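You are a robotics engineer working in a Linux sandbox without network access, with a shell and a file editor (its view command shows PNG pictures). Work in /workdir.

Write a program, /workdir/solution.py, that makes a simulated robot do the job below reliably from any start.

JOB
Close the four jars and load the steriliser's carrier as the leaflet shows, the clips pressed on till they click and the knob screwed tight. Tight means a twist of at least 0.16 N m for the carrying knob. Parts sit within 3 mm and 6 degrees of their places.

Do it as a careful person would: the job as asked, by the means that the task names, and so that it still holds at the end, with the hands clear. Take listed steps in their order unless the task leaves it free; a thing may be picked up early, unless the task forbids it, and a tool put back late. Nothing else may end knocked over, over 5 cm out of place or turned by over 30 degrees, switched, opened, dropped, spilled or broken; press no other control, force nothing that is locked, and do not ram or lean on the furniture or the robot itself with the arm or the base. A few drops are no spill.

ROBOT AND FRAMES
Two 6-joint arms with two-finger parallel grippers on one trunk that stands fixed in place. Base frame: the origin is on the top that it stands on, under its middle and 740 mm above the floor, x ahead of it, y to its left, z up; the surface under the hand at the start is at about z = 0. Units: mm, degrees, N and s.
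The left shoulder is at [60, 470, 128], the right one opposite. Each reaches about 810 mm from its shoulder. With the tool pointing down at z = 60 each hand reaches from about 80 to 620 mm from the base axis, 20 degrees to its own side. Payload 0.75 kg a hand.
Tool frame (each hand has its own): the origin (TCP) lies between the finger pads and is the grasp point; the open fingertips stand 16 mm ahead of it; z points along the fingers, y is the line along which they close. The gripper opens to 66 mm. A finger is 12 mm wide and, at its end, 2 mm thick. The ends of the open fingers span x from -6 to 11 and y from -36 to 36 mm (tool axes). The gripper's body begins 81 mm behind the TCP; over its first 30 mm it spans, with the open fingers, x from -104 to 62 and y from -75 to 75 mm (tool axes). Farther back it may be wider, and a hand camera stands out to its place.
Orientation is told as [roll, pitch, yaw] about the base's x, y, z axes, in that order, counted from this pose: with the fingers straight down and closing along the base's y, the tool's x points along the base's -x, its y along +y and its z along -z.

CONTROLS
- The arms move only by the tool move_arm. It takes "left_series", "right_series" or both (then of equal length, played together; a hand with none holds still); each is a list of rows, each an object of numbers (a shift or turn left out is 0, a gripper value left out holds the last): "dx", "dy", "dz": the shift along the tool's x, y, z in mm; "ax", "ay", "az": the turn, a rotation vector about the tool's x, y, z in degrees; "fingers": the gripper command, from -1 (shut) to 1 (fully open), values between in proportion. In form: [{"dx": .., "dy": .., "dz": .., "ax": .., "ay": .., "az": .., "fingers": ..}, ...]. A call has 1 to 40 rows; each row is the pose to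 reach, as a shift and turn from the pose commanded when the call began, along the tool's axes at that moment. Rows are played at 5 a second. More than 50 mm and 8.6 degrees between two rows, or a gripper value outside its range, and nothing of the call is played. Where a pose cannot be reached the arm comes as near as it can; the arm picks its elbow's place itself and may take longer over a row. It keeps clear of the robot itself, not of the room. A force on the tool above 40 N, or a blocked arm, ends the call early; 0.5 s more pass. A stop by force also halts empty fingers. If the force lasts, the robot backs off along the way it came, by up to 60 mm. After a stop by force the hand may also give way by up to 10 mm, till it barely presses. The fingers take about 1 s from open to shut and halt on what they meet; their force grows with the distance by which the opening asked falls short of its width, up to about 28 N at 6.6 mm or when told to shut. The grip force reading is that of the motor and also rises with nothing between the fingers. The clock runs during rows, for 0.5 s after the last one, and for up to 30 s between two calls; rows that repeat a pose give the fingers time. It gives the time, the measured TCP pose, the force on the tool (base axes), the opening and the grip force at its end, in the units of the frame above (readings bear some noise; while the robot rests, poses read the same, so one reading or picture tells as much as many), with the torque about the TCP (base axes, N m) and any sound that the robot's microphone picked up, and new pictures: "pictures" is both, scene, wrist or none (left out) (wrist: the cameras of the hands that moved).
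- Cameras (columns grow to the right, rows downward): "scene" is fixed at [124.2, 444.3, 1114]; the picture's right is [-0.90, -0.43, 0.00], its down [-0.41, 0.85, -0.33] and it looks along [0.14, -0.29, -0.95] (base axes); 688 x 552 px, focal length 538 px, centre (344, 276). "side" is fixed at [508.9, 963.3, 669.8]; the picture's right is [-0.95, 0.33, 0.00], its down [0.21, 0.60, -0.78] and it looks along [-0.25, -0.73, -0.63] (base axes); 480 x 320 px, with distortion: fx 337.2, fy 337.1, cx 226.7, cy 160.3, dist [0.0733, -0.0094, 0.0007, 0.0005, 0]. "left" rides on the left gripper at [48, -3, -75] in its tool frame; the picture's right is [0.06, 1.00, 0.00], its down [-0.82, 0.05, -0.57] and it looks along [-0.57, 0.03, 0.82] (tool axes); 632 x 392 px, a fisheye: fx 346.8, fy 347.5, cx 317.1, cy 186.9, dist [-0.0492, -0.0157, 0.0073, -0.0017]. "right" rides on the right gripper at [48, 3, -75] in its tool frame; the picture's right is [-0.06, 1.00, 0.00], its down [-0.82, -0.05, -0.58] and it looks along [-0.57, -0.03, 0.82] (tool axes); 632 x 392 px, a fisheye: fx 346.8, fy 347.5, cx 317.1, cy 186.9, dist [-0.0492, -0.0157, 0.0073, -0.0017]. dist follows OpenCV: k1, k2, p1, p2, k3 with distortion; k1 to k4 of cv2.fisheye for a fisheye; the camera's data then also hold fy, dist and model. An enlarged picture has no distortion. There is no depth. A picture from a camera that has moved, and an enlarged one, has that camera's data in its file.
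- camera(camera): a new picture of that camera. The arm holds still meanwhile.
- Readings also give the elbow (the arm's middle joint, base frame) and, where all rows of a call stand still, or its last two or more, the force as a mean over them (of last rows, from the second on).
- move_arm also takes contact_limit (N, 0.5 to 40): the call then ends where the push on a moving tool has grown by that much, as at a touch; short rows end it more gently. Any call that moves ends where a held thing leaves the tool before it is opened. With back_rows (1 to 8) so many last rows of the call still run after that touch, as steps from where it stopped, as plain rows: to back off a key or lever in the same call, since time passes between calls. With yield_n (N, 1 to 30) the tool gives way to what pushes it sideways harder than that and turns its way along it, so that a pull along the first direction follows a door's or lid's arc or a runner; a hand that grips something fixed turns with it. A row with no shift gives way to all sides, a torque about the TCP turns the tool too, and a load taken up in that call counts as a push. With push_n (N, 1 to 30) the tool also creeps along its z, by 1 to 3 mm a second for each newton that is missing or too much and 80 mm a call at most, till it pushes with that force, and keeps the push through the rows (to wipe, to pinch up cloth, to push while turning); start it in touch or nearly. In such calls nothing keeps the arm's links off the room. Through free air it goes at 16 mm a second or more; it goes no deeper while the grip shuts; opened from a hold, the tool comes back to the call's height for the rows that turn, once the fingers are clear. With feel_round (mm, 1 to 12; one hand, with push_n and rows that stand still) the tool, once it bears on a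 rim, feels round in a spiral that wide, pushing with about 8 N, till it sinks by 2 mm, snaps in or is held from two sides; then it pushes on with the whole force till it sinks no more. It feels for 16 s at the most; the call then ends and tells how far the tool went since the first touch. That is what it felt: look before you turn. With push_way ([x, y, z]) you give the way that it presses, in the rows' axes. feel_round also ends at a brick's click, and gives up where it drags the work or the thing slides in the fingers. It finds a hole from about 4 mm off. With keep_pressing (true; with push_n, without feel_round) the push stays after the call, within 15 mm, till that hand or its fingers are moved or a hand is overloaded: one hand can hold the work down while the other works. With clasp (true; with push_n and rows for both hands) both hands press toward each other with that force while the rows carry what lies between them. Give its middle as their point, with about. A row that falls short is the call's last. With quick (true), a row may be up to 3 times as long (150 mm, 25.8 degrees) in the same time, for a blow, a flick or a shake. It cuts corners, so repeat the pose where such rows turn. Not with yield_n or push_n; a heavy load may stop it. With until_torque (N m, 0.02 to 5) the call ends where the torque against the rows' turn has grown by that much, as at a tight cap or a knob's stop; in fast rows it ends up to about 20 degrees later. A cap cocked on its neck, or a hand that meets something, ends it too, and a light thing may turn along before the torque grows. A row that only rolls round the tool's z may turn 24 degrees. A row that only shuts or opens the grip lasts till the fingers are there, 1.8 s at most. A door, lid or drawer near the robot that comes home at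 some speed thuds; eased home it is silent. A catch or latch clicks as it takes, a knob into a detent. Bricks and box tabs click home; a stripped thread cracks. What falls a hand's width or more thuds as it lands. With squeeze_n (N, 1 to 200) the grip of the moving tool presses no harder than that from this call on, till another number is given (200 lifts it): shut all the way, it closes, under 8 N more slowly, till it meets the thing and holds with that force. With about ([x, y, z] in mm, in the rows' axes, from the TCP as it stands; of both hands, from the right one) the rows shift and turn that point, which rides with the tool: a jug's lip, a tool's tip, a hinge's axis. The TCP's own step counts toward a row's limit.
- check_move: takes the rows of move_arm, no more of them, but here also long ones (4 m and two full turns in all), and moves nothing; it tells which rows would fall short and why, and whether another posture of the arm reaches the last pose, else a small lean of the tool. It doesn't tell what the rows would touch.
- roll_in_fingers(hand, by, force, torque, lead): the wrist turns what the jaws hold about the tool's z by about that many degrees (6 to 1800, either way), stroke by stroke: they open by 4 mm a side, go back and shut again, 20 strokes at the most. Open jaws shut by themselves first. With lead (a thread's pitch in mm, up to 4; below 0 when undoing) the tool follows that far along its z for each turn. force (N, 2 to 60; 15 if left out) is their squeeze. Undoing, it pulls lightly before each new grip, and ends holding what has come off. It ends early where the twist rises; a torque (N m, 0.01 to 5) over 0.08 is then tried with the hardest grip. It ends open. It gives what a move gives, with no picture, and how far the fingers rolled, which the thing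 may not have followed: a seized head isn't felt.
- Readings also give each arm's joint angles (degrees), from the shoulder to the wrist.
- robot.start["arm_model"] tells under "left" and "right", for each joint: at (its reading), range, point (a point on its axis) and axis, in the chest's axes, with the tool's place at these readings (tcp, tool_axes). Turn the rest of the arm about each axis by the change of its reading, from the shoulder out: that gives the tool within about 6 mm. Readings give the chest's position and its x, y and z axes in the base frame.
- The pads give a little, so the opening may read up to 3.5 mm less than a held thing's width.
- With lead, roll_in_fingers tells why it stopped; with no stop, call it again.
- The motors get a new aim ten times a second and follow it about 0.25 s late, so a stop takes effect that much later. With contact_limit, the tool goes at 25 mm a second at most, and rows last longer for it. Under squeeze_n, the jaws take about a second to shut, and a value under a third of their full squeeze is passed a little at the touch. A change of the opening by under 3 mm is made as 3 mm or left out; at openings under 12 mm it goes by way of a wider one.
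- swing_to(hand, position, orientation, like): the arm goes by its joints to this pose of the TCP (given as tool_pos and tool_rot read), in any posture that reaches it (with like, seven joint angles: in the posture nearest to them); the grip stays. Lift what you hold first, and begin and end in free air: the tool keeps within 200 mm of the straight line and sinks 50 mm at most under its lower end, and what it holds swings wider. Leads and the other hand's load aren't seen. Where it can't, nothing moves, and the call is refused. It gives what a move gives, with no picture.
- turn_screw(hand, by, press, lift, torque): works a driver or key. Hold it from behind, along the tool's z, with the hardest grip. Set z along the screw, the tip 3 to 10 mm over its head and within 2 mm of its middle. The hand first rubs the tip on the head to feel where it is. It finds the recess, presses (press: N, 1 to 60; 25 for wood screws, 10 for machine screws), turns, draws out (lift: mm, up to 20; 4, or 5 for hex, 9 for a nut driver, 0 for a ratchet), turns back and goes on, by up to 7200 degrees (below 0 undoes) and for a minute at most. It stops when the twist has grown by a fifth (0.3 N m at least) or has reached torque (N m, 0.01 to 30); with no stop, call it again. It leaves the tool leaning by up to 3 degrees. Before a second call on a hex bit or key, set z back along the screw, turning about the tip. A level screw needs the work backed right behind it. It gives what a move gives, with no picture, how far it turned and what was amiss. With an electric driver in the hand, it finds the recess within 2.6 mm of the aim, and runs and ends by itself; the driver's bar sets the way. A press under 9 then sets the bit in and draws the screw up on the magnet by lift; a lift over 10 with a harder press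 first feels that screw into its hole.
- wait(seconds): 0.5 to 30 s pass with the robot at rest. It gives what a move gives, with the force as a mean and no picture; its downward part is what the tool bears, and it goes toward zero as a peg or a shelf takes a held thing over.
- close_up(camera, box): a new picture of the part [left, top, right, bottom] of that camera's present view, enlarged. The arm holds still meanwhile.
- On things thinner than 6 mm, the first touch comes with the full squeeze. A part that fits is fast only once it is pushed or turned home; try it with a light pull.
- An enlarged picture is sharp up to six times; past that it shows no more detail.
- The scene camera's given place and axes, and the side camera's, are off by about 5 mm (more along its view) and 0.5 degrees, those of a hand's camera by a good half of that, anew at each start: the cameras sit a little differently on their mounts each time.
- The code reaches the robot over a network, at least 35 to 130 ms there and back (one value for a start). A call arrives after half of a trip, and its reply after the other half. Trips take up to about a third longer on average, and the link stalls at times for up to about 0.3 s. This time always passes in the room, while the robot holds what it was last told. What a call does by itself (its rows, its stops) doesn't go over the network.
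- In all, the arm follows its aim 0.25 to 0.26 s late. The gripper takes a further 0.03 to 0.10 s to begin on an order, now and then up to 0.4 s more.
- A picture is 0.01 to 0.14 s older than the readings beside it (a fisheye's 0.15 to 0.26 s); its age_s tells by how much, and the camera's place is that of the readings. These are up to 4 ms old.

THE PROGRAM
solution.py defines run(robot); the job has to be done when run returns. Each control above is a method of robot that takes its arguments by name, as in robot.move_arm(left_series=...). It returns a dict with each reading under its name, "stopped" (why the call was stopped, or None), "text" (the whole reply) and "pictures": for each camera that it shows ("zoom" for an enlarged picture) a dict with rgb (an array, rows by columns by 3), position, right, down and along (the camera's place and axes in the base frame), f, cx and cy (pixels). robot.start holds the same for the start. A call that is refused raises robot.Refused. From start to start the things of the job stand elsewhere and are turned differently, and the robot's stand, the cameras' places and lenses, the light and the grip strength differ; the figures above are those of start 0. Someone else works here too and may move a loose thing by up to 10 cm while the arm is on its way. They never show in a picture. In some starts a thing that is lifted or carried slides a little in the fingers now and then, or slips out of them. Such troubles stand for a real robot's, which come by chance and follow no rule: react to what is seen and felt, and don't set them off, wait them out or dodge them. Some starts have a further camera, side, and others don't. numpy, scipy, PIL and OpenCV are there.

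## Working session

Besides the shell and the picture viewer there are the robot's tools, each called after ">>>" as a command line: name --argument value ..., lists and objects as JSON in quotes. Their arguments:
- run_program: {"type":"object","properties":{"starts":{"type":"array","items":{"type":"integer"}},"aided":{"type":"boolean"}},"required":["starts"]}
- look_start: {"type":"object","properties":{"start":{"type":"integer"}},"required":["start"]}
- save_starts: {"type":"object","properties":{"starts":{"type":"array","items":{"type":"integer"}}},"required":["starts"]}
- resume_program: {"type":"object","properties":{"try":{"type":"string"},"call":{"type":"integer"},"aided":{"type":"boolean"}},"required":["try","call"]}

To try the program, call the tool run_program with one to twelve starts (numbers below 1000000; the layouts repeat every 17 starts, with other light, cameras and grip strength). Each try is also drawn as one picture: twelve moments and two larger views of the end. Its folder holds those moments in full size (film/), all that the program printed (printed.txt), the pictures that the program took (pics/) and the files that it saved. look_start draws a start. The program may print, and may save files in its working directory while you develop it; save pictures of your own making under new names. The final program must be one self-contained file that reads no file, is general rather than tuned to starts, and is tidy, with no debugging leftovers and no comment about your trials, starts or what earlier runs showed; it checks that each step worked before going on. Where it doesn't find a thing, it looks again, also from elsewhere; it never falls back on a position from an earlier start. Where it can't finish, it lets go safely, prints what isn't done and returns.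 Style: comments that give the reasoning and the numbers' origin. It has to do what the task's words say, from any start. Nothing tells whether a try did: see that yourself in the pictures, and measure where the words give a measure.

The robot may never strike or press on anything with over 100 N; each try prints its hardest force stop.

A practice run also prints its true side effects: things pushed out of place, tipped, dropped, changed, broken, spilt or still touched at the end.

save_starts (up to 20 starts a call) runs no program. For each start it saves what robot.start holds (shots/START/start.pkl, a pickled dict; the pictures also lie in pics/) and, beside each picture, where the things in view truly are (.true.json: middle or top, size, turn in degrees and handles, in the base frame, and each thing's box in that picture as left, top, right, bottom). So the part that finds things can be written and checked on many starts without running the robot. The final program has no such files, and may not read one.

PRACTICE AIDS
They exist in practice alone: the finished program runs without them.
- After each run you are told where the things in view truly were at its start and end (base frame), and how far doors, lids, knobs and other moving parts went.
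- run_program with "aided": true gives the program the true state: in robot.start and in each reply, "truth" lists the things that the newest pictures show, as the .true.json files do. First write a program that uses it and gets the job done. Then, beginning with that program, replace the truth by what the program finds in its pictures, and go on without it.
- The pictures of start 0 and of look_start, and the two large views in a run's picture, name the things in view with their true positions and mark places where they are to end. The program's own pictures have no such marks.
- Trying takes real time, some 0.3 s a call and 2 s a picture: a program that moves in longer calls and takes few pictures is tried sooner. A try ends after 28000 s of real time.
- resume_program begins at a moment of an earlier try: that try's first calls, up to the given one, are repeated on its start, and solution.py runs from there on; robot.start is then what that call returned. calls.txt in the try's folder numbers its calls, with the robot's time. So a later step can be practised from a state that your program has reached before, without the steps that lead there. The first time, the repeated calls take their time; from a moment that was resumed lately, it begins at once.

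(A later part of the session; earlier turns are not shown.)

```bash
cd /workdir && cat src/f_shapes.py src/g_find.py
```

```text
# ---------------------------------------------------------------------------------------------
# The things, as measured in close-ups from many sides
# ---------------------------------------------------------------------------------------------

def darkness(colours):
    return -np.minimum(colours.mean(-1), 110)


def finger_shape(opening):
    """The three edges of each finger that the hand camera sees against the background."""
    (left, *_, tip_left), (_, right, _, tip_right), (inner, *_, tip_inner), (_, outer, _, tip_outer) = (
        finger_outline(opening, [-40, -20, 0, 16]))
    lines = [([tip_right - 1, tip_inner, 16], [tip_left + 1, tip_inner, 16], [0, -1, 1]),
             ([tip_left, tip_inner, 16], [left, inner, -40], [-1, -1, 0]),
             ([tip_right, tip_outer, 16], [right, outer, -20], [1, 1, 0])]
    return Shape(*(edge(*(np.multiply(v, [1, side, 1]) for v in (start, end, out, out)), (1, 1, 1), step=1.5)
                   for start, end, out in lines for side in (1, -1)), tone=darkness)


# The carrier's frame has the thermometer's tube on its y axis. Its tray stands on feet, 6 mm high.
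RING_RADIUS, RING_TOP, TUBE_Y, TUBE_TOP = 66.05, 26.0, 88.05, 62.1
FLOOR, SEAT_LEVEL, WASHER_TOP, STUD_TOP = 9.0, 12.0, 135.0, 147.0
CARRIER_SHAPE = Shape(
    lathe((0, 6, UNSEEN), (107, 6, (0, 0.3, 0)), (107, 22, SHARP), (102.9, 22, SHARP), (102.9, FLOOR, UNSEEN), step=6),
    moved(turn("z", [45, 135, 225, 315]) @ shift(RING_RADIUS),
          lathe((29.8, FLOOR, UNSEEN), (29.8, RING_TOP, SHARP), (27.9, RING_TOP, SHARP), (27.9, FLOOR, HOLLOW),
                (0, FLOOR, UNSEEN), step=4)),
    moved(shift(0, TUBE_Y), lathe((11.2, RING_TOP, UNSEEN), (11.2, TUBE_TOP, SHARP), (9.65, TUBE_TOP, SHARP),
                                  (9.65, FLOOR, UNSEEN), step=2)),
    lathe((3.95, 46, UNSEEN), (3.95, 121, OUTLINE), (3.95, 122, UNSEEN), step=5),
    lathe((0, 132, UNSEEN), (9, 132, OUTLINE), (9, 134.4, SOFT), (3.9, WASHER_TOP, UNSEEN), (3.9, 146, OUTLINE),
          (3, STUD_TOP, SOFT), (0, STUD_TOP, UNSEEN), step=1.5))


def orangeness(colours):
    """High on a seal, and about nothing on wood, steel and glass."""
    return colours @ np.float32([1.0, -1.6, 0.6])


def greenness(colours):
    """Clear glass hardly differs in brightness from what lies behind it, but it tints it green."""
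    tint = cv2.GaussianBlur(colours @ np.float32([-0.3, 1, -0.7]) / (colours[..., 1] + 10), (0, 0), 0.8)
    return np.clip(1200 * (tint - np.median(tint[::4, ::4])), -70, 150)


def brightness(colours):
    return colours[..., 0]


def warmth(colours):
    return colours @ np.float32([1.5, 0.0, -1.5])


# Round things have their origin in the middle of their underside.
JAR_SHAPE = Shape(lathe(
    (0, 0, UNSEEN), (24, 0, (0, 0.6, 0)), (25.7, 2.5, (0, 0.6, 0)), (25.7, 68, (0, 0.1, 0)), (28.6, 72, OUTLINE),
    (28.6, 77, OUTLINE), (0, 77, UNSEEN)), tone=greenness)
# From close above, the thin wall hardly shows and the fruit's edges mislead; the flange is plain.
FLANGE_SHAPE = Shape(lathe((0, 72, UNSEEN), (28.6, 72, OUTLINE), (28.6, 77, OUTLINE), (0, 77, UNSEEN), step=1.5),
                     tone=greenness)
LID_SHAPE = Shape(lathe(
    (0, 0, UNSEEN), (15.5, 0, (0.4, 0.4, 0.4)), (18.2, 6.9, (0.3, 0.3, 0.3)), (28.5, 6.9, (0.2, 1, 0.2)),
    (28.5, 15.4, (0, 1, 0.2)), (27, 17, (0, 1, 0.3)), (0, 17, UNSEEN)))
KNOB_SHAPE = Shape(lathe(
    (0, 0, UNSEEN), (11, 0, (0, 0.6, 0)), (11, 19.3, UNSEEN), (18, 19.3, (0, 0.5, 0)), (18, 29, OUTLINE),
    (17.4, 31.5, OUTLINE), (15.6, 33, OUTLINE), (0, 33, UNSEEN), step=1.5), tone=darkness)
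# The scale and the cap; the steel foot shows only when it is out of the stand and the tube.
THERMOMETER_SHAPE = Shape(
    lathe((0, 55.8, UNSEEN), (7.25, 55.8, OUTLINE), (7.25, 160, OUTLINE), (7.25, 161, UNSEEN)),
    lathe((0, 170.8, UNSEEN), (8.5, 170.8, OUTLINE), (8.5, 183.3, OUTLINE), (7.9, 184, OUTLINE), (0, 184, UNSEEN),
          step=1.5))
BARE_THERMOMETER_SHAPE = Shape(THERMOMETER_SHAPE.edges,
                               lathe((0, 0, UNSEEN), (7, 0, OUTLINE), (7, 52, OUTLINE), (7, 53, UNSEEN)))


def seal_shape():
    """The ring, with its tab along x."""
    ring = lathe((23.1, 0.4, UNSEEN), (28.6, 0.4, OUTLINE), (28.6, 2.8, OUTLINE), (23.1, 2.8, OUTLINE),
                 (23.1, 0.4, OUTLINE), (28.6, 0.4, UNSEEN))
    tab = cuboid(26, 39.3, -5, 5, 1, 2.4, OUTLINE, step=0.8)
    return Shape(ring[(ring[:, 0] < 25) | (np.abs(ring[:, 1]) > 6)], tab[tab[:, 0] > 29.5], tone=orangeness)


def clip_shape():
    """The bar along x with its origin under the middle, the legs below and the block on top."""
    leg = [(29.8, 0), (29.8, -17), (32.8, -23.4), (34, -23.4), (32.4, 1.6)]
    band = prism(leg + [(-x, z) for x, z in leg[::-1]], -7, 7, SOFT, step=2)
    top = cuboid(-13.1, 13.1, -6.8, 6.8, 1.6, 10.4, SOFT, step=1.5)
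    return Shape(moved(turn("x", 90), band), top[top[:, 2] > 2])


def stand_shape():
    body = cuboid(-28, 28, -28, 28, 5, 45, SOFT)
    return Shape(cuboid(-39.8, 39.8, -39.8, 39.8, 1, 5, OUTLINE), body[body[:, 2] > 5.1],
                 lathe((12, 45, UNSEEN), (8, 45, SOFT), (8, 30, UNSEEN)))


RACK_SHAPE = Shape(cuboid(-40, 40, -166, 166, 0, 5, OUTLINE, step=5), tone=warmth)
# An A3 sheet that leans back by 30 degrees; its origin is the middle of its lower edge.
LEAFLET_SHAPE = Shape(moved(turn("y", 30), cuboid(0, 1, -210, 210, 0, 301, OUTLINE, step=8)), tone=brightness)


# ---------------------------------------------------------------------------------------------
# Finding things anywhere on the table
# ---------------------------------------------------------------------------------------------
# Colour proposes places, and the fit of the edges decides. Colours are first balanced so that the
# table has this one, which takes out each camera's cast and brightness.
TABLE_COLOUR = np.array([122.0, 138.0, 144.0])
PLAN_STEP = 2.0
PLAN_X, PLAN_Y = np.arange(-60, 860, PLAN_STEP), np.arange(-780, 780, PLAN_STEP)


def close_to(values, wanted, width):
    return np.exp(-0.5 * ((values - wanted) / width) ** 2)


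def has_hue(wanted, width):
    def cue(colours):
        hue, saturation, _ = cv2.split(cv2.cvtColor(colours, cv2.COLOR_RGB2HSV))
        return close_to(wrap(hue - wanted), 0, width) * np.clip((saturation - 0.12) / 0.3, 0, 1)
    return cue


def has_tint(red, blue, width):
    """For pale things: red and blue are given as parts of green."""
    def cue(colours):
        r, g, b = cv2.split(colours + 4)
        return close_to(r / g, red, width) * close_to(b / g, blue, width)
    return cue


def is_bright(colours):
    return np.clip((brightness(colours) - 148) / 25, 0, 1)


def is_dark(colours):
    return np.clip((100 - colours.mean(-1)) / 35, 0, 1)


def is_rough(colours):
    """Bare steel mirrors the table's colour, and shows only by its glints and shadows."""
    smooth = cv2.medianBlur(colours.clip(0, 255).astype(np.uint8), 21)
    return np.clip(length(colours - smooth) / 30 - 0.3, 0, 1)


class Rest:
    """A way to lie: the pose over the middle of the thing's patch of colour, that patch's height,
    and the turns about the upright that look different."""

    def __init__(self, pose, height, turns=np.arange(0, 360, 8)):
        self.pose, self.height, self.turns = pose, height, turns


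class Kind:
    """What the things of one sort look like, and how they may lie.

    cue rates colours, and patch is the ring (inner and outer radius) that it fills. The rests in
    fallen are only those of a thing that has slipped from the fingers. A thing counts as seen when
    its cue and its edges reach the two numbers in enough.
    """

    def __init__(self, name, count, shape, cue, patch, enough, rests, fallen=(), spread=12, step=2):
        self.name, self.count, self.shape, self.cue, self.patch = name, count, shape, cue, patch
        self.enough, self.rests, self.fallen, self.spread, self.step = enough, rests, fallen, spread, step
        self.points = np.vstack([[0, 0, 0], shape.edges[:, POINT]])


def upright(height, turns=(0,)):
    return Rest(np.eye(4), height, turns)


def overturned(angle, middle, height):
    """The pose of a thing that is tipped over, with this point of its axis at this height."""
    return shift(0, 0, height) @ turn("y", angle) @ shift(0, 0, -middle)


# The flange is wider than the body, so a jar on its side lifts its mouth by 2 degrees.
JAR_ON_SIDE = Rest(overturned(87.8, 40, 27.2), 45)
LID_ON_EDGE = Rest(overturned(90, 11, 28.5), 12)
KNOB_ON_SIDE = Rest(overturned(90, 22, 18), 28)
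CLIP_ON_SIDE = Rest(shift(0, 0, 7) @ turn("x", 90) @ shift(0, 0, 6), 7)
CLIP_ON_LEGS = Rest(shift(0, 0, 23.4), 7, np.arange(0, 180, 8))
WOOD = has_hue(33, 12)

LEAFLET = Kind("leaflet", 1, LEAFLET_SHAPE, is_bright, (0, 210), (0.1, 0.4),
               [Rest(shift(-70), 60, np.arange(-15, 16, 3))], spread=112, step=8)
CARRIER = Kind("carrier", 1, CARRIER_SHAPE, has_tint(1.02, 0.98, 0.05), (0, 105), (0.3, 0.5),
               [upright(16, np.arange(0, 90, 3))])
STAND = Kind("stand", 1, stand_shape(), WOOD, (0, 40), (0.6, 0.6), [upright(25, np.arange(0, 90, 6))])
RACK = Kind("rack", 1, RACK_SHAPE, WOOD, (0, 170), (0.06, 0.5), [upright(6, np.arange(0, 180, 4))], spread=96, step=8)
SEAL = Kind("seal", 4, seal_shape(), has_hue(16, 9), (22, 29), (0.35, 0.6), [Rest(shift(0, 0, 16), 20)],
            [Rest(np.eye(4), 3)])
JARS = [Kind(name + " jar", 1, JAR_SHAPE, has_hue(hue, width), (0, 25), (0.25, 0.35), [upright(45), JAR_ON_SIDE],
             [Rest(overturned(180, 81, 0), 45, [0])])
        for name, hue, width in (("cherry", 358, 14), ("bean", 100, 22), ("mirabelle", 47, 10), ("damson", 275, 25))]
LID = Kind("lid", 4, LID_SHAPE, has_tint(0.92, 0.95, 0.04), (0, 28), (0.25, 0.6), [upright(12)],
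           [Rest(overturned(180, 17, 0), 12, [0]), LID_ON_EDGE])
KNOB = Kind("knob", 1, KNOB_SHAPE, is_dark, (0, 18), (0.6, 0.55), [upright(28)],
            [Rest(overturned(180, 33, 0), 28, [0]), KNOB_ON_SIDE])
THERMOMETER = Kind("thermometer", 1, THERMOMETER_SHAPE, has_hue(4, 12), (0, 9), (0.4, 0.5),
                   [Rest(shift(0, 0, 6), 185, [0])], [Rest(overturned(89.5, 177, 8.5), 10, np.arange(0, 360, 2))])
CLIP = Kind("clip", 4, clip_shape(), is_rough, (0, 34), (0.19, 0.57), [CLIP_ON_SIDE, CLIP_ON_LEGS],
            [Rest(shift(0, 0, 10.4) @ turn("x", 180), 7, np.arange(0, 180, 8))])
# Big and plain things come first, since what they cover is left out when looking for the rest.
KINDS = [CARRIER, LEAFLET, STAND, SEAL, RACK, *JARS, LID, KNOB, THERMOMETER, CLIP]


class Thing:
    def __init__(self, kind, pose):
        self.kind, self.pose = kind, pose

    @property
    def points(self):
        return apply(self.pose, self.kind.points)

    @property
    def middle(self):
        return (self.points.min(0) + self.points.max(0)) / 2

    def near(self, other, distance):
        return length(self.middle - other.middle) < distance

    def shape_from(self, eye):
        if self.kind is THERMOMETER and (self.pose[2, 3] > 40 or lean(self.pose) > 45):
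            return BARE_THERMOMETER_SHAPE
        end_on = abs(unit(eye - self.middle) @ self.pose[:3, 2]) > 0.75
        return FLANGE_SHAPE if self.kind in JARS and end_on else self.kind.shape

    def blocks(self):
        yaw, top = bearing(self.pose[:3, 0]), self.points[:, 2].max()
        if self.kind is CARRIER:
            (x, y, _), tube = apply(self.pose, [[0, 0, 0], [0, TUBE_Y, 0]])
            return [block(x, y, RING_TOP, 107), block(x, y, WASHER_TOP, 9), block(x, y, STUD_TOP, 4),
                    block(*tube[:2], TUBE_TOP, 11.2)]
        if self.kind is LEAFLET:    # steps that cover its slope and its back leg
            return [block(*apply(self.pose, [[150 + front / 2, 0, 0]])[0, :2], (front + 15) * 1.73, 0,
                          (150 - front / 2, 212), yaw) for front in range(0, 150, 15)]
        if self.kind in (*JARS, LID, KNOB, THERMOMETER) and lean(self.pose) < 10:
            return [block(*self.middle[:2], top, np.ptp(self.points[:, 0]) / 2)]
        centre, size, angle = cv2.minAreaRect(self.points[:, :2].astype(np.float32))
        return [block(*centre, 16 if self.kind is RACK else top, 0, np.divide(size, 2), angle)]


def plan_view(view, height):
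    """The balanced colours on a level plane, seen from above, and where the picture shows them."""
    def make():
        pixels = view.pixels(grid(PLAN_X, PLAN_Y, [height])).reshape(len(PLAN_X), len(PLAN_Y), 2)
        soft = view.layer("soft", lambda: cv2.GaussianBlur(view.colours, (0, 0), 1.0))
        colours, shown = cv2.remap(soft, pixels.astype(np.float32), None, cv2.INTER_LINEAR), view.shows(pixels)
        middle = shown & (np.abs(PLAN_X - 330) < 280)[:, None] & (np.abs(PLAN_Y) < 580)
        bluer = colours[middle] if middle.any() else TABLE_COLOUR[None]
        bluer = bluer[bluer[:, 2] - bluer[:, 0] >= np.median(bluer[:, 2] - bluer[:, 0])]
        return (colours * TABLE_COLOUR / np.median(bluer, 0)).astype(np.float32), shown, pixels
    return view.layer(("plan", height), make)


def off_table(view):
    """For each place of the plan, how far it lies beyond the table's edge; below 0 on the table."""
    def make():
        colours, shown, _ = plan_view(view, 0)
        bare = shown & (has_tint(0.887, 1.042, 0.05)(colours) > 0.3) & (colours[..., 1] > 80)
        wide = cv2.morphologyEx(bare.astype(np.uint8), cv2.MORPH_OPEN, np.ones((13, 13)))
        outline = np.zeros_like(wide)
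        if wide.any():
            cv2.fillConvexPoly(outline, cv2.convexHull(cv2.findNonZero(wide)), 1)
        beyond = PLAN_STEP * (ndimage.distance_transform_edt(1 - outline) - ndimage.distance_transform_edt(outline))
        robot = np.min([beside(PLAN_X[:, None], PLAN_Y, part) for part in ROBOT_BLOCKS], 0)
        return np.where(robot > 5, beyond, np.inf)
    return view.layer("table", make)


def patches(kind, view, cover, height):
    """The places where the kind's colour makes its patch at this height, and how clearly it does."""
    inner, outer = kind.patch
    colours, _, pixels = plan_view(view, height)
    span = np.arange(-(outer + 20) // PLAN_STEP, (outer + 20) // PLAN_STEP + 1) * PLAN_STEP
    radius = np.hypot(span[:, None], span)
    patch = (radius >= inner) & (radius <= outer)
    round_it = (radius < inner - 6) | (np.abs(radius - outer - 12) < 6)
    # A tall thing may lean out over the edge, while the floor's pattern would pass for low ones.
    free = cover.shows(pixels) & (off_table(view) < min(20, 3 * height - 30))
    cue = kind.cue(colours).astype(np.float32) * free
    rating = (cv2.filter2D(cue, -1, patch / patch.sum()) - cv2.filter2D(cue, -1, round_it / round_it.sum())) * free
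    peaks = np.argwhere((rating == ndimage.maximum_filter(rating, outer)) & (rating > kind.enough[0]))
    return [(PLAN_X[i], PLAN_Y[j], rating[i, j]) for i, j in peaks[np.argsort(-rating[tuple(peaks.T)])][:3 * kind.count]]


def search(kind, rests, view, others):
    """The things of this kind that the view may show beside the others, the surest first.

    Each comes with the margin by which its edges fit better than they have to.
    """
    cover = view.at(view.pose)
    for other in others:
        if {kind, other.kind} not in ({SEAL, RACK}, {THERMOMETER, STAND}):
            cover.hide(other.points, 4 * view.scale(other.pose))
    found = []
    for height in {rest.height for rest in rests}:
        for x, y, clearness in patches(kind, view, cover, height):
            fits = {rest: locate(kind.shape, cover, shift(x, y) @ turn("z", rest.turns) @ rest.pose,
                                 [3 * kind.step, 3 * kind.step, 6, 0.4, 0.4, 10], kind.spread, kind.step)
                    for rest in rests if rest.height == height}
            rest = max(fits, key=lambda rest: fits[rest].score + 0.08 * (rest is rests[0]))
            # Its height is better known from how it rests than from its size in the picture.
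            fit, sight = fits[rest], fits[rest].pose[:3, 3] - view.eye
            thing = Thing(kind, shift(*(sight * (rest.pose[2, 3] - fit.pose[2, 3]) / sight[2])) @ fit.pose)
            thing.cue, thing.score, thing.seen = clearness, fit.score, fit.seen  # DEV
            found.append((thing, fit.score - kind.enough[1] - (fit.seen < 0.45), fit.score + 0.3 * clearness))
    view.layers = {"table": off_table(view)}      # the others are large, and few are needed twice
    found.sort(key=lambda entry: (entry[1] < 0, -entry[2]))
    return [(thing, margin) for i, (thing, margin, _) in enumerate(found)
            if not any(thing.near(better, 25) for better, _, _ in found[:i])]


def ways_to_lie(thing, levels, tips):
    """The poses at this thing's place: in each of its rests, on each level, and leaning by the tips."""
    kind = thing.kind
    rested = np.vstack([turn("z", rest.turns) @ rest.pose for rest in (*kind.rests, *kind.fallen)])
    poses = np.vstack([rested, *(turn("z", around) @ turn("y", tip) @ turn("z", -around) @ rested
                                 for tip in tips for around in range(0, 360, 45))])
    points = apply(poses, kind.points[::5])
    low, high = points.min(1), points.max(1)
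    aside = thing.middle[:2] - (low + high)[:, :2] / 2
    return np.vstack([shift(*aside.T, level - low[:, 2]) @ poses for level in levels])
```

```bash
cd /workdir && cat src/h_bench.py
```

```text
# ---------------------------------------------------------------------------------------------
# What stands where, and where the arms truly are
# ---------------------------------------------------------------------------------------------

OPEN_HAND = hand_balls(FULL_OPENING)
FOLDED = [-35, 112, 0, 103, 0]      # shoulder to wrist, with the fingertips 260 mm above the table
FAR_WALL = block(1000, 0, 2000, 0, (150, 2000))
ANYWHERE = block(400, 0, 195, 0, (300, 700))    # the table, as high as the thermometer


def levelled(pose):
    """The pose set upright on the table."""
    return shift(*pose[:2, 3]) @ turn("z", bearing(pose[:3, 0]))


def viewpoints(arm, point, distances, slants, blocks):
    """The postures from which the hand camera sees the point, just beyond the fingertips."""
    around, slant, roll, distance = grid(np.arange(0, 360, 30), slants, np.arange(0, 360, 45), distances).T
    cameras = (shift(*point) @ turn("z", around) @ turn("y", slant) @ turn("z", roll)
               @ shift(0, 0, distance) @ turn("x", 169))
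    postures = arm.solve(cameras @ inverse(arm.mount))
    postures = postures[arm.allows(postures) & (np.abs(postures[:, 3]) < 70) & (postures[:, 4] > 25)]
    return postures[arm_clearance(arm, postures, OPEN_HAND, blocks) > 30]


class Calibration:
    """Finds an arm's errors from hand pictures of its own fingers and of the empty carrier."""

    VIEWS = 9
    MODEL_ERROR = [0.25, 0.25, 0.25, 0.05, 0.05, 0.05]  # what the chain leaves unexplained

    def __init__(self, arm, carrier):
        self.arm, self.carrier = arm, carrier
        self.doubt = np.diag(arm.SPREAD)    # its columns are the ways in which the errors may be off
        self.fingers = None

    @staticmethod
    def sighting(view, fit, floor):
        """A fit as the camera sees it, and the matrix that turns a miss into standard deviations."""
        axes = np.kron(np.eye(2), view.pose[:3, :3])
        covariance = np.linalg.inv(axes.T @ fit.weight @ axes + 1e-4 * np.eye(6)) + np.diag(np.square(floor))
        return inverse(view.pose) @ fit.pose, np.linalg.cholesky(np.linalg.inv(covariance)).T

    def best_postures(self, blocks):
        """Pick, one by one, the views that tell the most about the errors."""
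        arm = self.arm
        postures = viewpoints(arm, self.carrier[:3, 3] + [0, 0, 30], [260, 330], [10, 25, 40], blocks)
        seen = [inverse(arm.camera(postures, arm.errors + 0.01 * way)) @ self.carrier for way in (0, *self.doubt)]
        slopes = np.stack([gap(pose, seen[0]) / 0.01 / self.MODEL_ERROR for pose in seen[1:]], -1)
        gains, known, chosen = np.swapaxes(slopes, 1, 2) @ slopes, np.eye(24), []
        for _ in range(self.VIEWS):
            chosen.append(np.argmax(np.linalg.slogdet(known + gains)[1]))
            known = known + gains[chosen[-1]]
            gains[chosen[-1]] = 0
        return sorted(postures[chosen], key=lambda joints: joints[5])

    def see_fingers(self, views):
        arm = self.arm
        views = [view.at(arm.mount) for view in views]
        for view in views:
            view.hidden = np.zeros_like(view.hidden)
        fit = Fit(finger_shape(FULL_OPENING), views, np.eye(4), about(arm.mount[:3, 3], np.eye(4), arm.SPREAD[arm.MOUNT]),
                  widths=(25, 18, 12, 8, 6, 4, 3, 2, 1.5, 1.5))
        if fit.score < 0.6:
            raise Trouble(f"the {arm.side} camera does not make out its fingers")
        self.fingers = self.sighting(views[0], fit, [0.1] * 6)

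    def see_carrier(self, joints, view):
        """The carrier as this view shows it, searched for wherever the errors may yet put it."""
        view = view.at(self.arm.camera(joints))
        errors = self.arm.errors + np.random.default_rng(0).normal(size=(80, 24)) @ self.doubt.T
        guesses = view.pose @ inverse(self.arm.camera(joints, errors)) @ self.carrier
        loose, across = [20, 20, 20, 3, 3, 3], view.pose[:3, :3]
        fit = locate(CARRIER_SHAPE, view, guesses, loose, 12, 3, across)
        closer = [nudge(fit.pose, [*(depth * across[:, 2]), 0, 0, 0]) for depth in (0, -3, 3, -6, 6)]
        fit = locate(CARRIER_SHAPE, view, closer, loose, 4, 1, across, keep=2)
        log('cal',self.arm.side,round(fit.score,2),round(fit.seen,2))  # DEV
        return [(joints, *self.sighting(view, fit, self.MODEL_ERROR))] if fit.score > 0.74 else []

    def solve(self, sightings):
        """Fit the errors to the sightings, and tell how many of these agree with the result."""
        arm = self.arm
        joints, seen, scales = map(np.array, zip(*sightings))

        def misses(amounts):
            errors = arm.USUAL + arm.SPREAD * amounts
            carrier = scales @ gap(inverse(arm.camera(joints, errors)) @ self.carrier, seen)[..., None]
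            fingers = self.fingers[1] @ gap(inverse(nudge(arm.mount, errors[arm.MOUNT])), self.fingers[0])
            return np.concatenate([carrier.ravel(), fingers, amounts])

        result = optimize.least_squares(misses, (arm.errors - arm.USUAL) / arm.SPREAD, loss="soft_l1", f_scale=2)
        arm.errors = arm.USUAL + arm.SPREAD * result.x
        self.doubt = arm.SPREAD[:, None] * np.linalg.cholesky(np.linalg.inv(result.jac.T @ result.jac))
        log('cal miss',length(result.fun[:-30].reshape(-1, 6)))  # DEV
        return np.sum(length(result.fun[:-30].reshape(-1, 6)) < 8)

    def run(self, blocks):
        arm, shots, sightings = self.arm, [], []
        outline = apply(self.carrier, np.vstack([grid([-88, 88], [-88, 88], [0]), [0, 0, STUD_TOP]]))
        for posture in self.best_postures(blocks):
            arm.go(route(arm, posture, OPEN_HAND, blocks))
            shots.append((arm.joints, arm.picture(outline, 35)))
        self.see_fingers([arm.lens] + [view for _, view in shots[::2]])
        for shot in shots:
            sightings += self.see_carrier(*shot)
            if sightings:
                self.solve(sightings)
        # The first views were searched with little to go by, so all are looked at once more.
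        sightings = [sighting for shot in shots for sighting in self.see_carrier(*shot)]
        if len(sightings) < 7 or self.solve(sightings) < 7:
            raise Trouble(f"the {arm.side} camera's views of the carrier do not agree")


class Bench:
    """The arms, the scene camera and all that is known about the things on the table."""

    def __init__(self, robot):
        self.robot = robot
        self.arms = [Arm(robot, "left"), Arm(robot, "right")]
        self.scene = View(robot.start["pictures"]["scene"])
        self.things = []
        self.parked = set()
        self.lost = []          # things that were not where they were thought to be
        self.unsafe = []        # blocks that cover where a missing thing may stand

    def all(self, *kinds):
        return [thing for thing in self.things if thing.kind in kinds]

    @property
    def carrier(self):
        return self.all(CARRIER)[0]

    def blocks(self, *leave_out):
        return [*ROBOT_BLOCKS, FAR_WALL, *self.unsafe,
                *(part for thing in self.things if thing not in leave_out for part in thing.blocks())]

    def bulk(self, arm):
        """The balls that ride with this hand, and the blocks that they have to keep clear of."""
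        return hand_balls(arm.opening), self.blocks()

    def go_by_joints(self, arm, posture, pace=40):
        arm.go(route(arm, posture, *self.bulk(arm)), pace)

    def go_to(self, arm, tool):
        self.go_by_joints(arm, arm.solve(tool))

    # ----- clearing the view

    def park(self, arm, waist=90):
        """Fold the arm over its foot and swing it aside, out of the other's way and the camera's."""
        waist = np.copysign(waist, SHOULDERS[arm.side][1, 3])
        if arm not in self.parked:
            self.go_by_joints(arm, np.array([arm.joints[0], *FOLDED]))
        if abs(arm.joints[0] - waist) > 5:
            arm.go([[arm.joints[0], *FOLDED], [waist, *FOLDED]])
        self.parked.add(arm)

    def clear_view(self):
        """Swing the arms behind the table, where they hide the least from the scene camera."""
        for arm in sorted(self.arms, key=lambda arm: arm in self.parked):
            self.park(arm, 155)
            arm.go([[arm.joints[0], -15, 100, 0, 95, 0]])

    def use(self, arm):
        """Only one arm works at a time, so that the two never meet."""
        for other in set(self.arms) - self.parked - {arm}:
            self.park(other)
        if arm in self.parked:
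            arm.go([[arm.joints[0], *FOLDED], [0, *FOLDED]])
            self.parked.remove(arm)

    # ----- the scene camera

    def without_robot(self, view):
        view.hide(grid([-45, 45], [-45, 45], [0, 60]), 2)
        for arm in self.arms:
            upper, fore, tool = arm.links(arm.joints)
            for link, corners in ((SHOULDERS[arm.side], grid([-75, 75], [-75, 75], [-128, -40])),
                                  (SHOULDERS[arm.side] @ turn("z", 45), grid([-80, 80], [-80, 80], [-128])),
                                  (upper, grid([-25, 25], [-40, 40], [0, 300])),
                                  (upper, grid([-20, 90], [-50, 50], [265, 335])),
                                  (fore, grid([0, 300], [-25, 25], [-25, 25])),
                                  (tool, grid([-100, 55], [-25, 25], [-135, -80])),
                                  (tool, grid([-30, 30], [-70, 70], [-200, -60])),
                                  (tool, grid([-15, 15], [-1, 1], [-60, 16]) * [1, arm.opening / 2 + 10, 1])):
                view.hide(apply(link, corners), 2)
        return view

    def close_up(self, points):
        box = self.scene.box_round(points, 8, self.scene.size[0] / self.scene.size[1])
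        shot = self.robot.close_up(camera="scene", box=box)["pictures"]["zoom"]
        return self.without_robot(View(shot).at(self.scene.pose))

    def overview(self):
        """The scene picture three times enlarged, pieced together from nine close-ups."""
        whole = self.robot.camera(camera="scene")["pictures"]["scene"]
        (width, height), centre = self.scene.size, 3 * self.scene.centre
        canvas = np.zeros((3 * height, 3 * width, 3), np.uint8)
        for left, top in itertools.product(*(np.linspace(0, size * 2 // 3, 3, dtype=int) for size in (width, height))):
            box = [int(v) for v in (left, top, min(width, left + width // 3 + 1), top + height // 3)]
            tile = View(self.robot.close_up(camera="scene", box=box)["pictures"]["zoom"])
            # Each close-up has its own exposure, which would leave edges at the seams.
            gain = whole["rgb"][box[1]:box[3], box[0]:box[2]].mean() / tile.rgb.mean()
            zoom = 3 * self.scene.focal[0] / tile.focal[0]
            cv2.warpAffine((tile.rgb * gain).clip(0, 255).astype(np.uint8),
                           np.column_stack([zoom * np.eye(2), centre - zoom * tile.centre]),
                           canvas.shape[1::-1], canvas, cv2.INTER_LINEAR, cv2.BORDER_TRANSPARENT)
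        view = View(dict(whole, rgb=canvas, f=3 * self.scene.focal[0], fy=3 * self.scene.focal[1], cx=centre[0], cy=centre[1]))
        SAVE.setdefault('overviews',[]).append(pack(self.without_robot(view.at(self.scene.pose))))  # DEV
        return self.without_robot(view.at(self.scene.pose))

    def measure_carrier(self, rough):
        """The empty carrier's exact pose. Since it stands level, it also shows the scene camera's error."""
        view = self.close_up(rough.points)
        fit = locate(CARRIER_SHAPE, view, [nudge(rough.pose, [0, 0, z, 0, 0, yaw])
                                           for z in (0, -8, 8) for yaw in (0, -2, 2)], [8, 8, 10, 0.7, 0.7, 5], 4, 0.8)
        # Only the tube tells one quarter turn from another.
        fit = max((Fit(CARRIER_SHAPE, [view], fit.pose @ turn("z", quarter), [2, 2, 5, 0.5, 0.5, 2])
                   for quarter in (0, 90, 180, 270)), key=lambda fit: fit.score)
        log('scene carrier',to_six(fit.pose),fit.score)  # DEV
        if fit.score < 0.7:
            raise Trouble("the carrier is not clearly seen")
        self.scene.pose = levelled(fit.pose) @ inverse(fit.pose) @ self.scene.pose
        return Thing(CARRIER, levelled(fit.pose))

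    # ----- finding everything

    def missing(self):
        return [kind for kind in KINDS if len(self.all(kind)) < kind.count]

    def add_from(self, view):
        """Take up the missing things that the view shows, and tell where else they may be."""
        hints = []
        for kind in self.missing():
            found = search(kind, kind.rests, view, self.things)[:kind.count - len(self.all(kind))]
            log('  found',kind.name,['%s %.2f/%.2f'%(t.middle.round(),t.cue,t.score) for t,_ in found])  # DEV
            self.things += [thing for thing, margin in found if margin >= 0]
            hints += [thing.middle for thing, margin in found if margin < 0]
        # Until the tall things have been found, they may stand anywhere.
        self.unsafe = [] if self.all(THERMOMETER) and self.all(LEAFLET) else [ANYWHERE]
        return hints

    def postures_over(self, spot, distances, slants):
        """The nearer arm that can look at the spot, and its postures for that, the steepest first."""
        for arm in sorted(self.arms, key=lambda arm: length(SHOULDERS[arm.side][:3, 3] - spot)):
            postures = viewpoints(arm, spot, distances, slants, self.blocks())
            if len(postures):
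                self.use(arm)
                steepness = unit(arm.camera(postures)[:, :3, 3] - spot)[:, 2] - np.abs(postures[:, 5]) / 2000
                return arm, postures[np.argsort(-steepness)]
        return None, []

    def views_of(self, spots):
        """A wide picture from a hand's camera of each spot that an arm gets over."""
        for spot in spots:
            arm, postures = self.postures_over(spot, [330, 400], [0, 15, 30])
            if arm:
                self.go_by_joints(arm, postures[0])
                log('look_around',spot,[k.name for k in self.missing()])  # DEV
                yield arm.picture()

    @staticmethod
    def spots_left(view):
        """Spots all over the table; first those of which this view shows the least."""
        spots = grid([120, 330, 540], np.arange(-600, 601, 200), [0])
        blind = ndimage.uniform_filter(1.0 - plan_view(view, 0)[1], 100)
        return spots[np.argsort(-blind[np.searchsorted(PLAN_X, spots[:, 0]), np.searchsorted(PLAN_Y, spots[:, 1])])]

    def set_up(self):
        """Find the things and calibrate both arms."""
        self.unsafe = [ANYWHERE]
        self.clear_view()
        view = self.overview()
        rough = search(CARRIER, CARRIER.rests, view, [])
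        if not rough:
            raise Trouble("the carrier is not seen")
        self.things = [self.measure_carrier(rough[0][0])]
        view = view.at(self.scene.pose)
        view.layers = {}
        spots = [*self.add_from(view), *self.spots_left(view)]
        log('missing',[k.name for k in self.missing()])  # DEV
        for arm in self.arms:
            self.use(arm)
            Calibration(arm, self.carrier.pose).run(self.blocks())
        for view in self.views_of(itertools.takewhile(lambda _: self.missing(), spots)):
            SAVE.setdefault('looks',[]).append(pack(view))  # DEV
            self.add_from(view)
        self.unsafe = []
        snap(self);[log(t.kind.name,to_six(t.pose)) for t in self.things]  # DEV

    # ----- finding a thing again

    def two_views(self, thing):
        """Close pictures of a thing's place, from above and from about 30 degrees aside."""
        spot, reach = thing.middle * [1, 1, 0] + 15 * UP, np.ptp(thing.kind.points, axis=0).max() / 2 + 20
        arm, postures = self.postures_over(spot, np.array([170, 230, 300]) + 0.7 * reach, [12, 30, 45, 55])
        if not arm:
            return []
        sights = unit(arm.camera(postures)[:, :3, 3] - spot)
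        aside = np.argmin(travel(postures - postures[0]) / 60 + 8 * np.abs(sights @ sights[0] - 0.85))
        views = []
        for posture in postures[[0, aside]]:
            self.go_by_joints(arm, posture)
            views.append(arm.picture(np.vstack([spot + grid([-reach, reach], [-reach, reach], [0]), thing.points])))
        return views

    def examine(self, thing):
        """Tell whether the thing lies here, and find how: after a fall it may lean or be overturned.

        One picture allows many poses, so a second one has to bear the pose out.
        """
        views, shape, best = self.two_views(thing), thing.kind.shape, (0, thing.pose)
        levels = {0, *(part[-1] for other in self.things for part in other.blocks()
                       if part[-1] < 130 and beside(*thing.middle[:2], part) < 10)}
        shifts = grid(np.arange(-24, 25, 3), np.arange(-24, 25, 3), [0])
        for tips, tilt in (([], 2), ([14, 30], 12)):
            if not views or best[0] > thing.kind.enough[1] + 0.2:
                break
            for start in scan(shape, views[0], ways_to_lie(thing, levels, tips), shifts, 3, 10, ()):
                middle = Thing(thing.kind, start).middle
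                first = Fit(shape, views[:1], start, about(middle, start, [6, 6, 8, tilt, tilt, 10]),
                            widths=np.geomspace(3, 0.3, 8) * views[0].scale(start))
                second = locate(shape, views[1], [first.pose], about(middle, first.pose, [2, 2, 3, 2, 2, 2]), 4, 1,
                                views[1].pose[:3, :3], keep=1, centred=True)
                score = min(first.score, second.score) * (min(first.seen, second.seen) > 0.4)
                best = max(best, (score, second.pose), key=lambda pair: pair[0])
            log('EXAMINE',thing.kind.name,thing.middle,levels,tips,'score %.2f'%best[0],to_six(best[1]),lean(best[1]));[show(v,shape,best[1]) for v in views];truth(thing.kind.name,thing.middle)  # DEV
        thing.pose = best[1]
        return best[0] > thing.kind.enough[1]

    def sightings(self, kind, lost):
        """Where a missing thing may lie: close to where it was lost, or else anywhere on the table."""
        def in_view(view):
            others = [thing for thing in self.things if thing.kind is not kind]
            outside = [thing for thing in others if length((thing.pose - self.carrier.pose)[:2, 3]) > 107]
            for hidden in (others, outside):    # it may also have fallen into the carrier
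                found = search(kind, [*kind.rests, *kind.fallen], view, hidden)
                log('  found',kind.name,['%s %.2f/%.2f'%(t.middle.round(),t.cue,t.score) for t,_ in found])  # DEV
                yield from [thing for thing, margin in found
                            if margin > -0.3 and not any(thing.near(known, 15) for known in self.all(kind))][:2]

        if lost:
            for view in self.views_of([lost.middle * [1, 1, 0]]):
                yield from in_view(view)
            yield Thing(kind, lost.pose)
        self.clear_view()
        overview = self.overview()
        spots = self.spots_left(overview)
        yield from in_view(overview)
        for view in self.views_of(spots):
            yield from in_view(view)

    def find(self, kind, lost=None):
        """Search till one more thing of this kind is found, or there is nowhere left to look."""
        # It may have been moved by 10 cm, and stand in the way there.
        self.unsafe = [block(*lost.middle[:2], np.ptp(kind.points[:, 2]) + 6, 130)] if lost else []
        # What has been lost at one place again and again is likely a shadow or a glint.
        ruled_out = [thing for thing in self.lost if thing.kind is kind
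                     and sum(other.kind is kind and other.near(thing, 10) for other in self.lost) > 3]
        try:
            for thing in self.sightings(kind, lost):
                if not any(length((thing.middle - other.middle)[:2]) < 12 for other in ruled_out):
                    ruled_out.append(copy.copy(thing))
                    if self.examine(thing) and not any(thing.near(known, 8) for known in self.all(kind)):
                        self.things.append(thing)
                        return
        finally:
            self.unsafe = []
```

```bash
cd /workdir && cat src/i_plan.py
```

```text
# ---------------------------------------------------------------------------------------------
# Ways to hold each thing, and which of them the arms can use
# ---------------------------------------------------------------------------------------------

TIP, TIP_HALF = np.array([3.25, 0.0, 16.0]), 5.0    # the middle and half width of the fingertips' edge


class Grip:
    """The tool's pose on a thing and the width that it meets there.

    Its cost is added to a plan's. Some grips only serve to shift a thing, not to seat it, and some
    only hold a thing that hangs plumb. With others the fingers are in the way, and the thing has to
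    drop the last millimetres. A light, thin part may be met askew, by any of the angles in skews:
    the closing fingers turn it straight.
    """

    def __init__(self, pose, width, cost=0.0, seats=True, plumb=False, drop=0.0, skews=(0,)):
        self.pose, self.width, self.cost = pose, width, cost
        self.seats, self.plumb, self.drop, self.skews = seats, plumb, drop, skews
        self.opening = min(FULL_OPENING, width + 13 + max(skews) / 10)

    def swivelled(self, poses, skew):
        """The thing's poses, turned about the upright through the fingertips."""
        tips = np.moveaxis(apply(poses @ self.pose, [TIP])[..., 0, :], -1, 0)
        return shift(*tips) @ turn("z", skew) @ shift(*-tips) @ poses


def pinch(height, tilt, depth=0.0):
    """Fingers that close along y and reach depth beyond the point at this height on the z axis.

    They lean by tilt; above 0 the camera is on the upper side.
    """
    return shift(0, 0, height) @ turn("y", 180 + tilt) @ shift(0, 0, depth) @ shift(*-TIP)


def pinch_above(floor, tilt):
    """A pinch for low things: the tip's lower corner is at floor, 3 mm beyond the z axis at most."""
    sin, cos = np.sin(np.radians(tilt)), np.cos(np.radians(tilt))
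    return shift(-np.clip(tilt / 10, -2, 2) * cos, 0, floor + TIP_HALF * abs(sin)) @ pinch(0, tilt)


def touch(height, tilt):
    """Fingertips that press, with their lower corners, on a level at this height."""
    sin, cos = np.sin(np.radians(tilt)), np.cos(np.radians(tilt))
    return shift(-np.sign(tilt) * TIP_HALF * cos) @ pinch(height + TIP_HALF * abs(sin), tilt)


def seal_grips():
    """A ring squashes when it is gripped across, so it is taken by its tab or by its wall."""
    # The camera is on the ring's side of the tab, and the hand leans away from the ring if at all.
    grips = [Grip(shift(35.5 + tilt / 40) @ pinch_above(-0.5, tilt), 10) for tilt in (0, 10, 20, 30, 40)]
    # At the wall, the inner finger would come down on the jar's lip, which stands 4 mm above the seat.
    # Leaning fingers hold the wall by their corners, and may tip the ring.
    return grips + [Grip(turn("z", around) @ shift(25.85) @ turn("z", side) @ pinch_above(-0.5, tilt), 5.5,
                         0.5 + abs(tilt) / 30, drop=5)
                    for around in range(30, 360, 30) for side in (90, -90) for tilt in (0, 15, -15, 30, -30)]


def clip_grips():
    sides = turn("z", [0, 180])     # the camera may be on either side
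    # By the ends of the block, 3 mm from the bar. At 45 degrees this takes a lying clip and stands it up.
    grips = []
    for angle in (0, 20, 45, 60):
        sin, cos = np.sin(np.radians(angle)), np.cos(np.radians(angle))
        tip = shift(0, -min(angle / 22, 5.5 - TIP_HALF * cos), 4 + TIP_HALF * sin) @ turn("z", 90)
        grips += [Grip(tip @ side @ pinch(0, tilt), 26.2, 0.2, tilt >= -20, skews=(0, 10, -10))
                  for side, tilt in zip(sides, (angle, -angle))]
    tilts = (0, 15, -15, 30, -30, 42, -45)
    # Standing, by the sides of the block.
    grips += [Grip(pinch_above(2, tilt), 14) for tilt in tilts]
    # Lying, across the bar and the block, or from the open side by a leg.
    lying, skews = turn("x", -90), (0, 15, -15, 30, -30)
    grips += [Grip(lying @ shift(0, -5.2) @ side @ pinch_above(-5, tilt), 10.4, 0, False, skews=skews)
              for side in sides for tilt in tilts]
    grips += [Grip(lying @ shift(x, 13) @ turn("z", 90) @ side @ pinch_above(-5, way * tilt), 3.5, 0.6, False, skews=skews)
              for x in (-31.5, 31.5) for side, way in zip(sides, (1, -1)) for tilt in (30, 42, 52)]
    return grips


class Handling:
    """How a kind of thing is moved.

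    turns are those about its z axis after which it is the same. It first meets its seat at the
    height mouth above it, and may be set down on the way in the poses of rests. In the hand, where
    it is close and plain to see, its edges have to fit with at least the score sure.
    """

    def __init__(self, grips, turns, mouth, rests, sure):
        self.grips, self.turns, self.mouth, self.rests, self.sure = grips, turn("z", turns), mouth, rests, sure
        self.lift = mouth + 10      # so far it is lifted straight out of a place


ROUND, TILTS = np.arange(0, 360, 15), (0, 10, -10, 20, -20, 30, -30, 40, -40)
YAWS = turn("z", np.arange(0, 360, 30))
# Leaning by these, the hand can turn a round thing from its side onto its foot, or from its head onto its side.
OVERTURNS = (45, -45, -60, 90, -90, 120, 135, -135)
JAR_HANDLING = Handling(
    # It hangs from its flange. A lying jar is held at its middle, where its weight has no lever.
    [Grip(pinch(74.5, tilt, 10), 57.2, plumb=True) for tilt in TILTS]
    + [Grip(pinch(42, tilt, 10), 51.4, 0.3, False) for tilt in OVERTURNS],
    ROUND, RING_TOP - SEAT_LEVEL, [np.eye(4), *(YAWS @ JAR_ON_SIDE.pose)], 0.45)
HANDLING = {
    **{kind: JAR_HANDLING for kind in JARS},
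    SEAL: Handling(seal_grips(), [0], 4, [*YAWS], 0.72),
    # The tips stay above the underside of the rim, which comes to lie on the seal.
    LID: Handling([Grip(pinch_above(8, tilt), 57) for tilt in (*TILTS, -50)]
                  + [Grip(pinch(11.2, tilt, 2), 57, 1, False) for tilt in OVERTURNS],
                  ROUND, 7, [np.eye(4), *(YAWS @ LID_ON_EDGE.pose)], 0.6),
    CLIP: Handling(clip_grips(), [0, 180], 23.4, [*(YAWS @ CLIP_ON_SIDE.pose), *(YAWS[:6] @ CLIP_ON_LEGS.pose)], 0.45),
    # The wrist's roll turns the knob, so the tool's axis runs through it and leans as little as it can.
    KNOB: Handling([Grip(shift(0, 0, 26) @ turn("y", 180 + tilt), 36, min(abs(tilt) / 25, 0.8), abs(tilt) <= 20)
                    for tilt in (*TILTS, 3, -3, 6, -6, 15, -15, -52)]
                   + [Grip(pinch(25, tilt, 4), 36, 1, False) for tilt in OVERTURNS],
                   ROUND, STUD_TOP - WASHER_TOP, [np.eye(4), *(YAWS @ KNOB_ON_SIDE.pose)], 0.45),
    THERMOMETER: Handling([Grip(pinch(176, tilt, 6), 16.6, 0.3, plumb=True) for tilt in (0, 25, -25)]
                          + [Grip(pinch(150, tilt, depth), 14.6, 0.5 * (tilt < 0) - 0.3 * (tilt / 40) ** 2 + 2 / depth)
                             for tilt in (45, 60, 75, -45, -60, -75) for depth in (8, 3)],
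                          ROUND, TUBE_TOP - SEAT_LEVEL, [], 0.45),
}
BACK_OFF = shift(0, 0, -28)     # this far back along the fingers, the open hand is clear of any thing


def posture_cost(arm, tools):
    """How awkward these tool poses are for the arm. The risk of one more move counts as 1."""
    joints = arm.solve(tools)
    _, _, elbow, forearm, wrist, roll = np.moveaxis(joints, -1, 0)
    room = np.minimum(elbow - JOINT_LOW[2], np.min(np.minimum(joints - JOINT_LOW, JOINT_HIGH - joints), -1))
    cost = (0.3 * ((180 - lean(tools)) / 40) ** 2 + 0.4 * np.exp(-np.abs(room) / 6)
            + 0.15 * (forearm / 90) ** 2 + 0.04 * (roll / 160) ** 2 + 0.3 * np.exp(-np.abs(wrist - JOINT_LOW[4]) / 15))
    return np.where(room > 0, cost, np.inf)


def stance_cost(arm, tools, opening, lift, blocks=None):
    """The cost of taking or leaving a thing with the tool at these poses, all of one grip."""
    cost = np.maximum(posture_cost(arm, tools), posture_cost(arm, shift(0, 0, lift) @ tools))
    able = np.isfinite(cost)
    if blocks is not None and able.any():
        # The fingertips may come right down to what the thing lies on, hence the 3 mm.
        passed = shift(0, 0, 3) @ np.array([tools[able], tools[able] @ BACK_OFF, shift(0, 0, lift) @ tools[able]])
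        joints = arm.solve(passed)
        gaps = arm_clearance(arm, joints, hand_balls(opening), blocks, 20).min(0)
        crowding = 0.5 * np.exp(-arm_clearance(arm, joints[0], hand_balls(opening)[24:], blocks, 20).clip(0) / 6)
        cost[able] += np.where((gaps > 1.5) & arm.allows(joints[1]), crowding, np.inf)
    return cost


def turn_costs(arm, handling, grip, poses, blocks, picking=False):
    """The cost of a grip for each of its skews, each of a thing's poses and each of its turns."""
    cost = np.where(grip.plumb & (lean(poses) > 15), np.inf, grip.cost / 2)[:, None]
    poses = shift(0, 0, 2.5 * picking) @ poses      # a measured pose may have the thing sunk into the table
    return np.array([stance_cost(arm, grip.swivelled(poses[:, None] @ handling.turns, skew) @ grip.pose,
                                 grip.opening, handling.lift, blocks) + cost + abs(skew) / 40
                     for skew in (grip.skews if picking else [0])])


def grip_costs(arms, handling, poses, blocks=None, picking=False):
    """For each of a thing's poses, each arm and each grip, the cost at the best of its turns."""
    return np.moveaxis([[turn_costs(arm, handling, grip, poses, blocks, picking).min((0, 2))
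                         for grip in handling.grips] for arm in arms], 2, 0)


def best_turn(arm, thing, grip, pose, blocks, picking=False):
    """Of the poses in which the thing is the same, the one that suits the arm best, and the skew."""
    handling = HANDLING[thing.kind]
    costs = turn_costs(arm, handling, grip, pose[None], blocks, picking)[:, 0]
    if not np.isfinite(costs.min()):
        raise Trouble(f"the {arm.side} hand has no room for the {thing.kind.name}")
    skew, best = np.unravel_index(costs.argmin(), costs.shape)
    return pose @ handling.turns[best], grip.skews[skew]


def free_spots(blocks):
    """Places on the table with room for any of the things and the fingers, and how crowded they are."""
    spots = grid(np.arange(110, 540, 40), np.arange(-440, 441, 40), [0])
    room = beside(spots[:, :1], spots[:, 1:2], np.array(blocks).T).min(1)
    return spots[room > 55], 0.6 * np.exp(-(room[room > 55] - 55) / 25)


def plan(arms, thing, seat, blocks, seat_blocks, failures):
    """The first move of the cheapest way to a seat: arm, grip, and where to (None for the seat).

    Where no one grip will do, the thing is set down on the table on the way, up to three times.
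    Obstacles are checked only at those stops that the cheapest way comes to use. failures holds
    the pairs of arm and grip that have gone wrong; others get their turn first.
    """
    handling = HANDLING[thing.kind]
    poses = np.array([thing.pose, seat])
    costs = np.vstack([grip_costs(arms, handling, poses[:1], blocks, picking=True),
                       1.5 * grip_costs(arms, handling, poses[1:], seat_blocks)])
    costs[1] += [0 if grip.seats else np.inf for grip in handling.grips]
    costs += [[0.2 * failures.count((arm, grip)) ** 2 for grip in handling.grips] for arm in arms]
    crowding = np.zeros(2)
    # What stands upright is not laid down again.
    rests = np.array([rest for rest in handling.rests if lean(rest) < 45 or lean(thing.pose) > 45])
    if np.min(costs[0] + costs[1]) > 1 and len(rests):
        spots, crowded = free_spots(blocks)
        stops = (shift(*spots.T)[:, None] @ rests).reshape(-1, 4, 4)
        poses, costs = np.vstack([poses, stops]), np.vstack([costs, grip_costs(arms, handling, stops) + 0.05])
        costs[2:] += np.tile(clear_of_table(handling, rests), (len(spots), 1))[:, None]
        crowding = np.append(crowding, np.repeat(crowded, len(rests)))
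    unchecked = np.isfinite(costs) & (np.arange(len(poses)) > 1)[:, None, None]
    while True:
        remaining = np.where(np.arange(len(poses)) == 1, 0, np.inf)
        for _ in range(4):
            onward = costs + (remaining + crowding)[:, None, None]
            totals = 1 + costs + onward.min(0)
            remaining = np.minimum(remaining, totals.min((1, 2)))
        if not np.isfinite(remaining[0]):
            raise Lost(thing, "cannot be brought to its place from where it seems to be")
        way, moves = [0], []
        while way[-1] != 1:
            moves.append(np.unravel_index(totals[way[-1]].argmin(), totals.shape[1:]))
            way.append(onward[:, moves[-1][0], moves[-1][1]].argmin())
        doubtful = [(a, g, stop) for (a, g), *ends in zip(moves, way, way[1:]) for stop in ends if unchecked[stop, a, g]]
        if not doubtful:
            log('plan',[(arms[a].side,int(g),round(180-float(lean(poses[n]@handling.grips[g].pose))),poses[n][:2,3].round().tolist()) for (a,g),n in zip(moves,way[1:])],round(remaining[0],2))  # DEV
            return arms[moves[0][0]], handling.grips[moves[0][1]], None if way[1] == 1 else poses[way[1]]
        for a, g, stop in doubtful:
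            # Checking the next best stops along with it takes hardly longer.
            batch = np.append(np.argsort(np.where(unchecked[:, a, g], onward[:, a, g], np.inf))[:25], stop)
            batch = batch[unchecked[batch, a, g]]
            if len(batch):
                costs[batch, a, g] = turn_costs(arms[a], handling, handling.grips[g], poses[batch], blocks)[0].min(1)
                unchecked[batch, a, g] = False


def clear_of_table(handling, rests):
    """For each rest and grip, 0 if the hand stays above the table and else an endless cost."""
    tools = shift(0, 0, 3) @ rests[:, None] @ handling.turns
    return np.transpose([np.where(clearance(carried(tools @ grip.pose, hand_balls(grip.opening)), []).max(1) > 1.5,
                                  0, np.inf) for grip in handling.grips])
```

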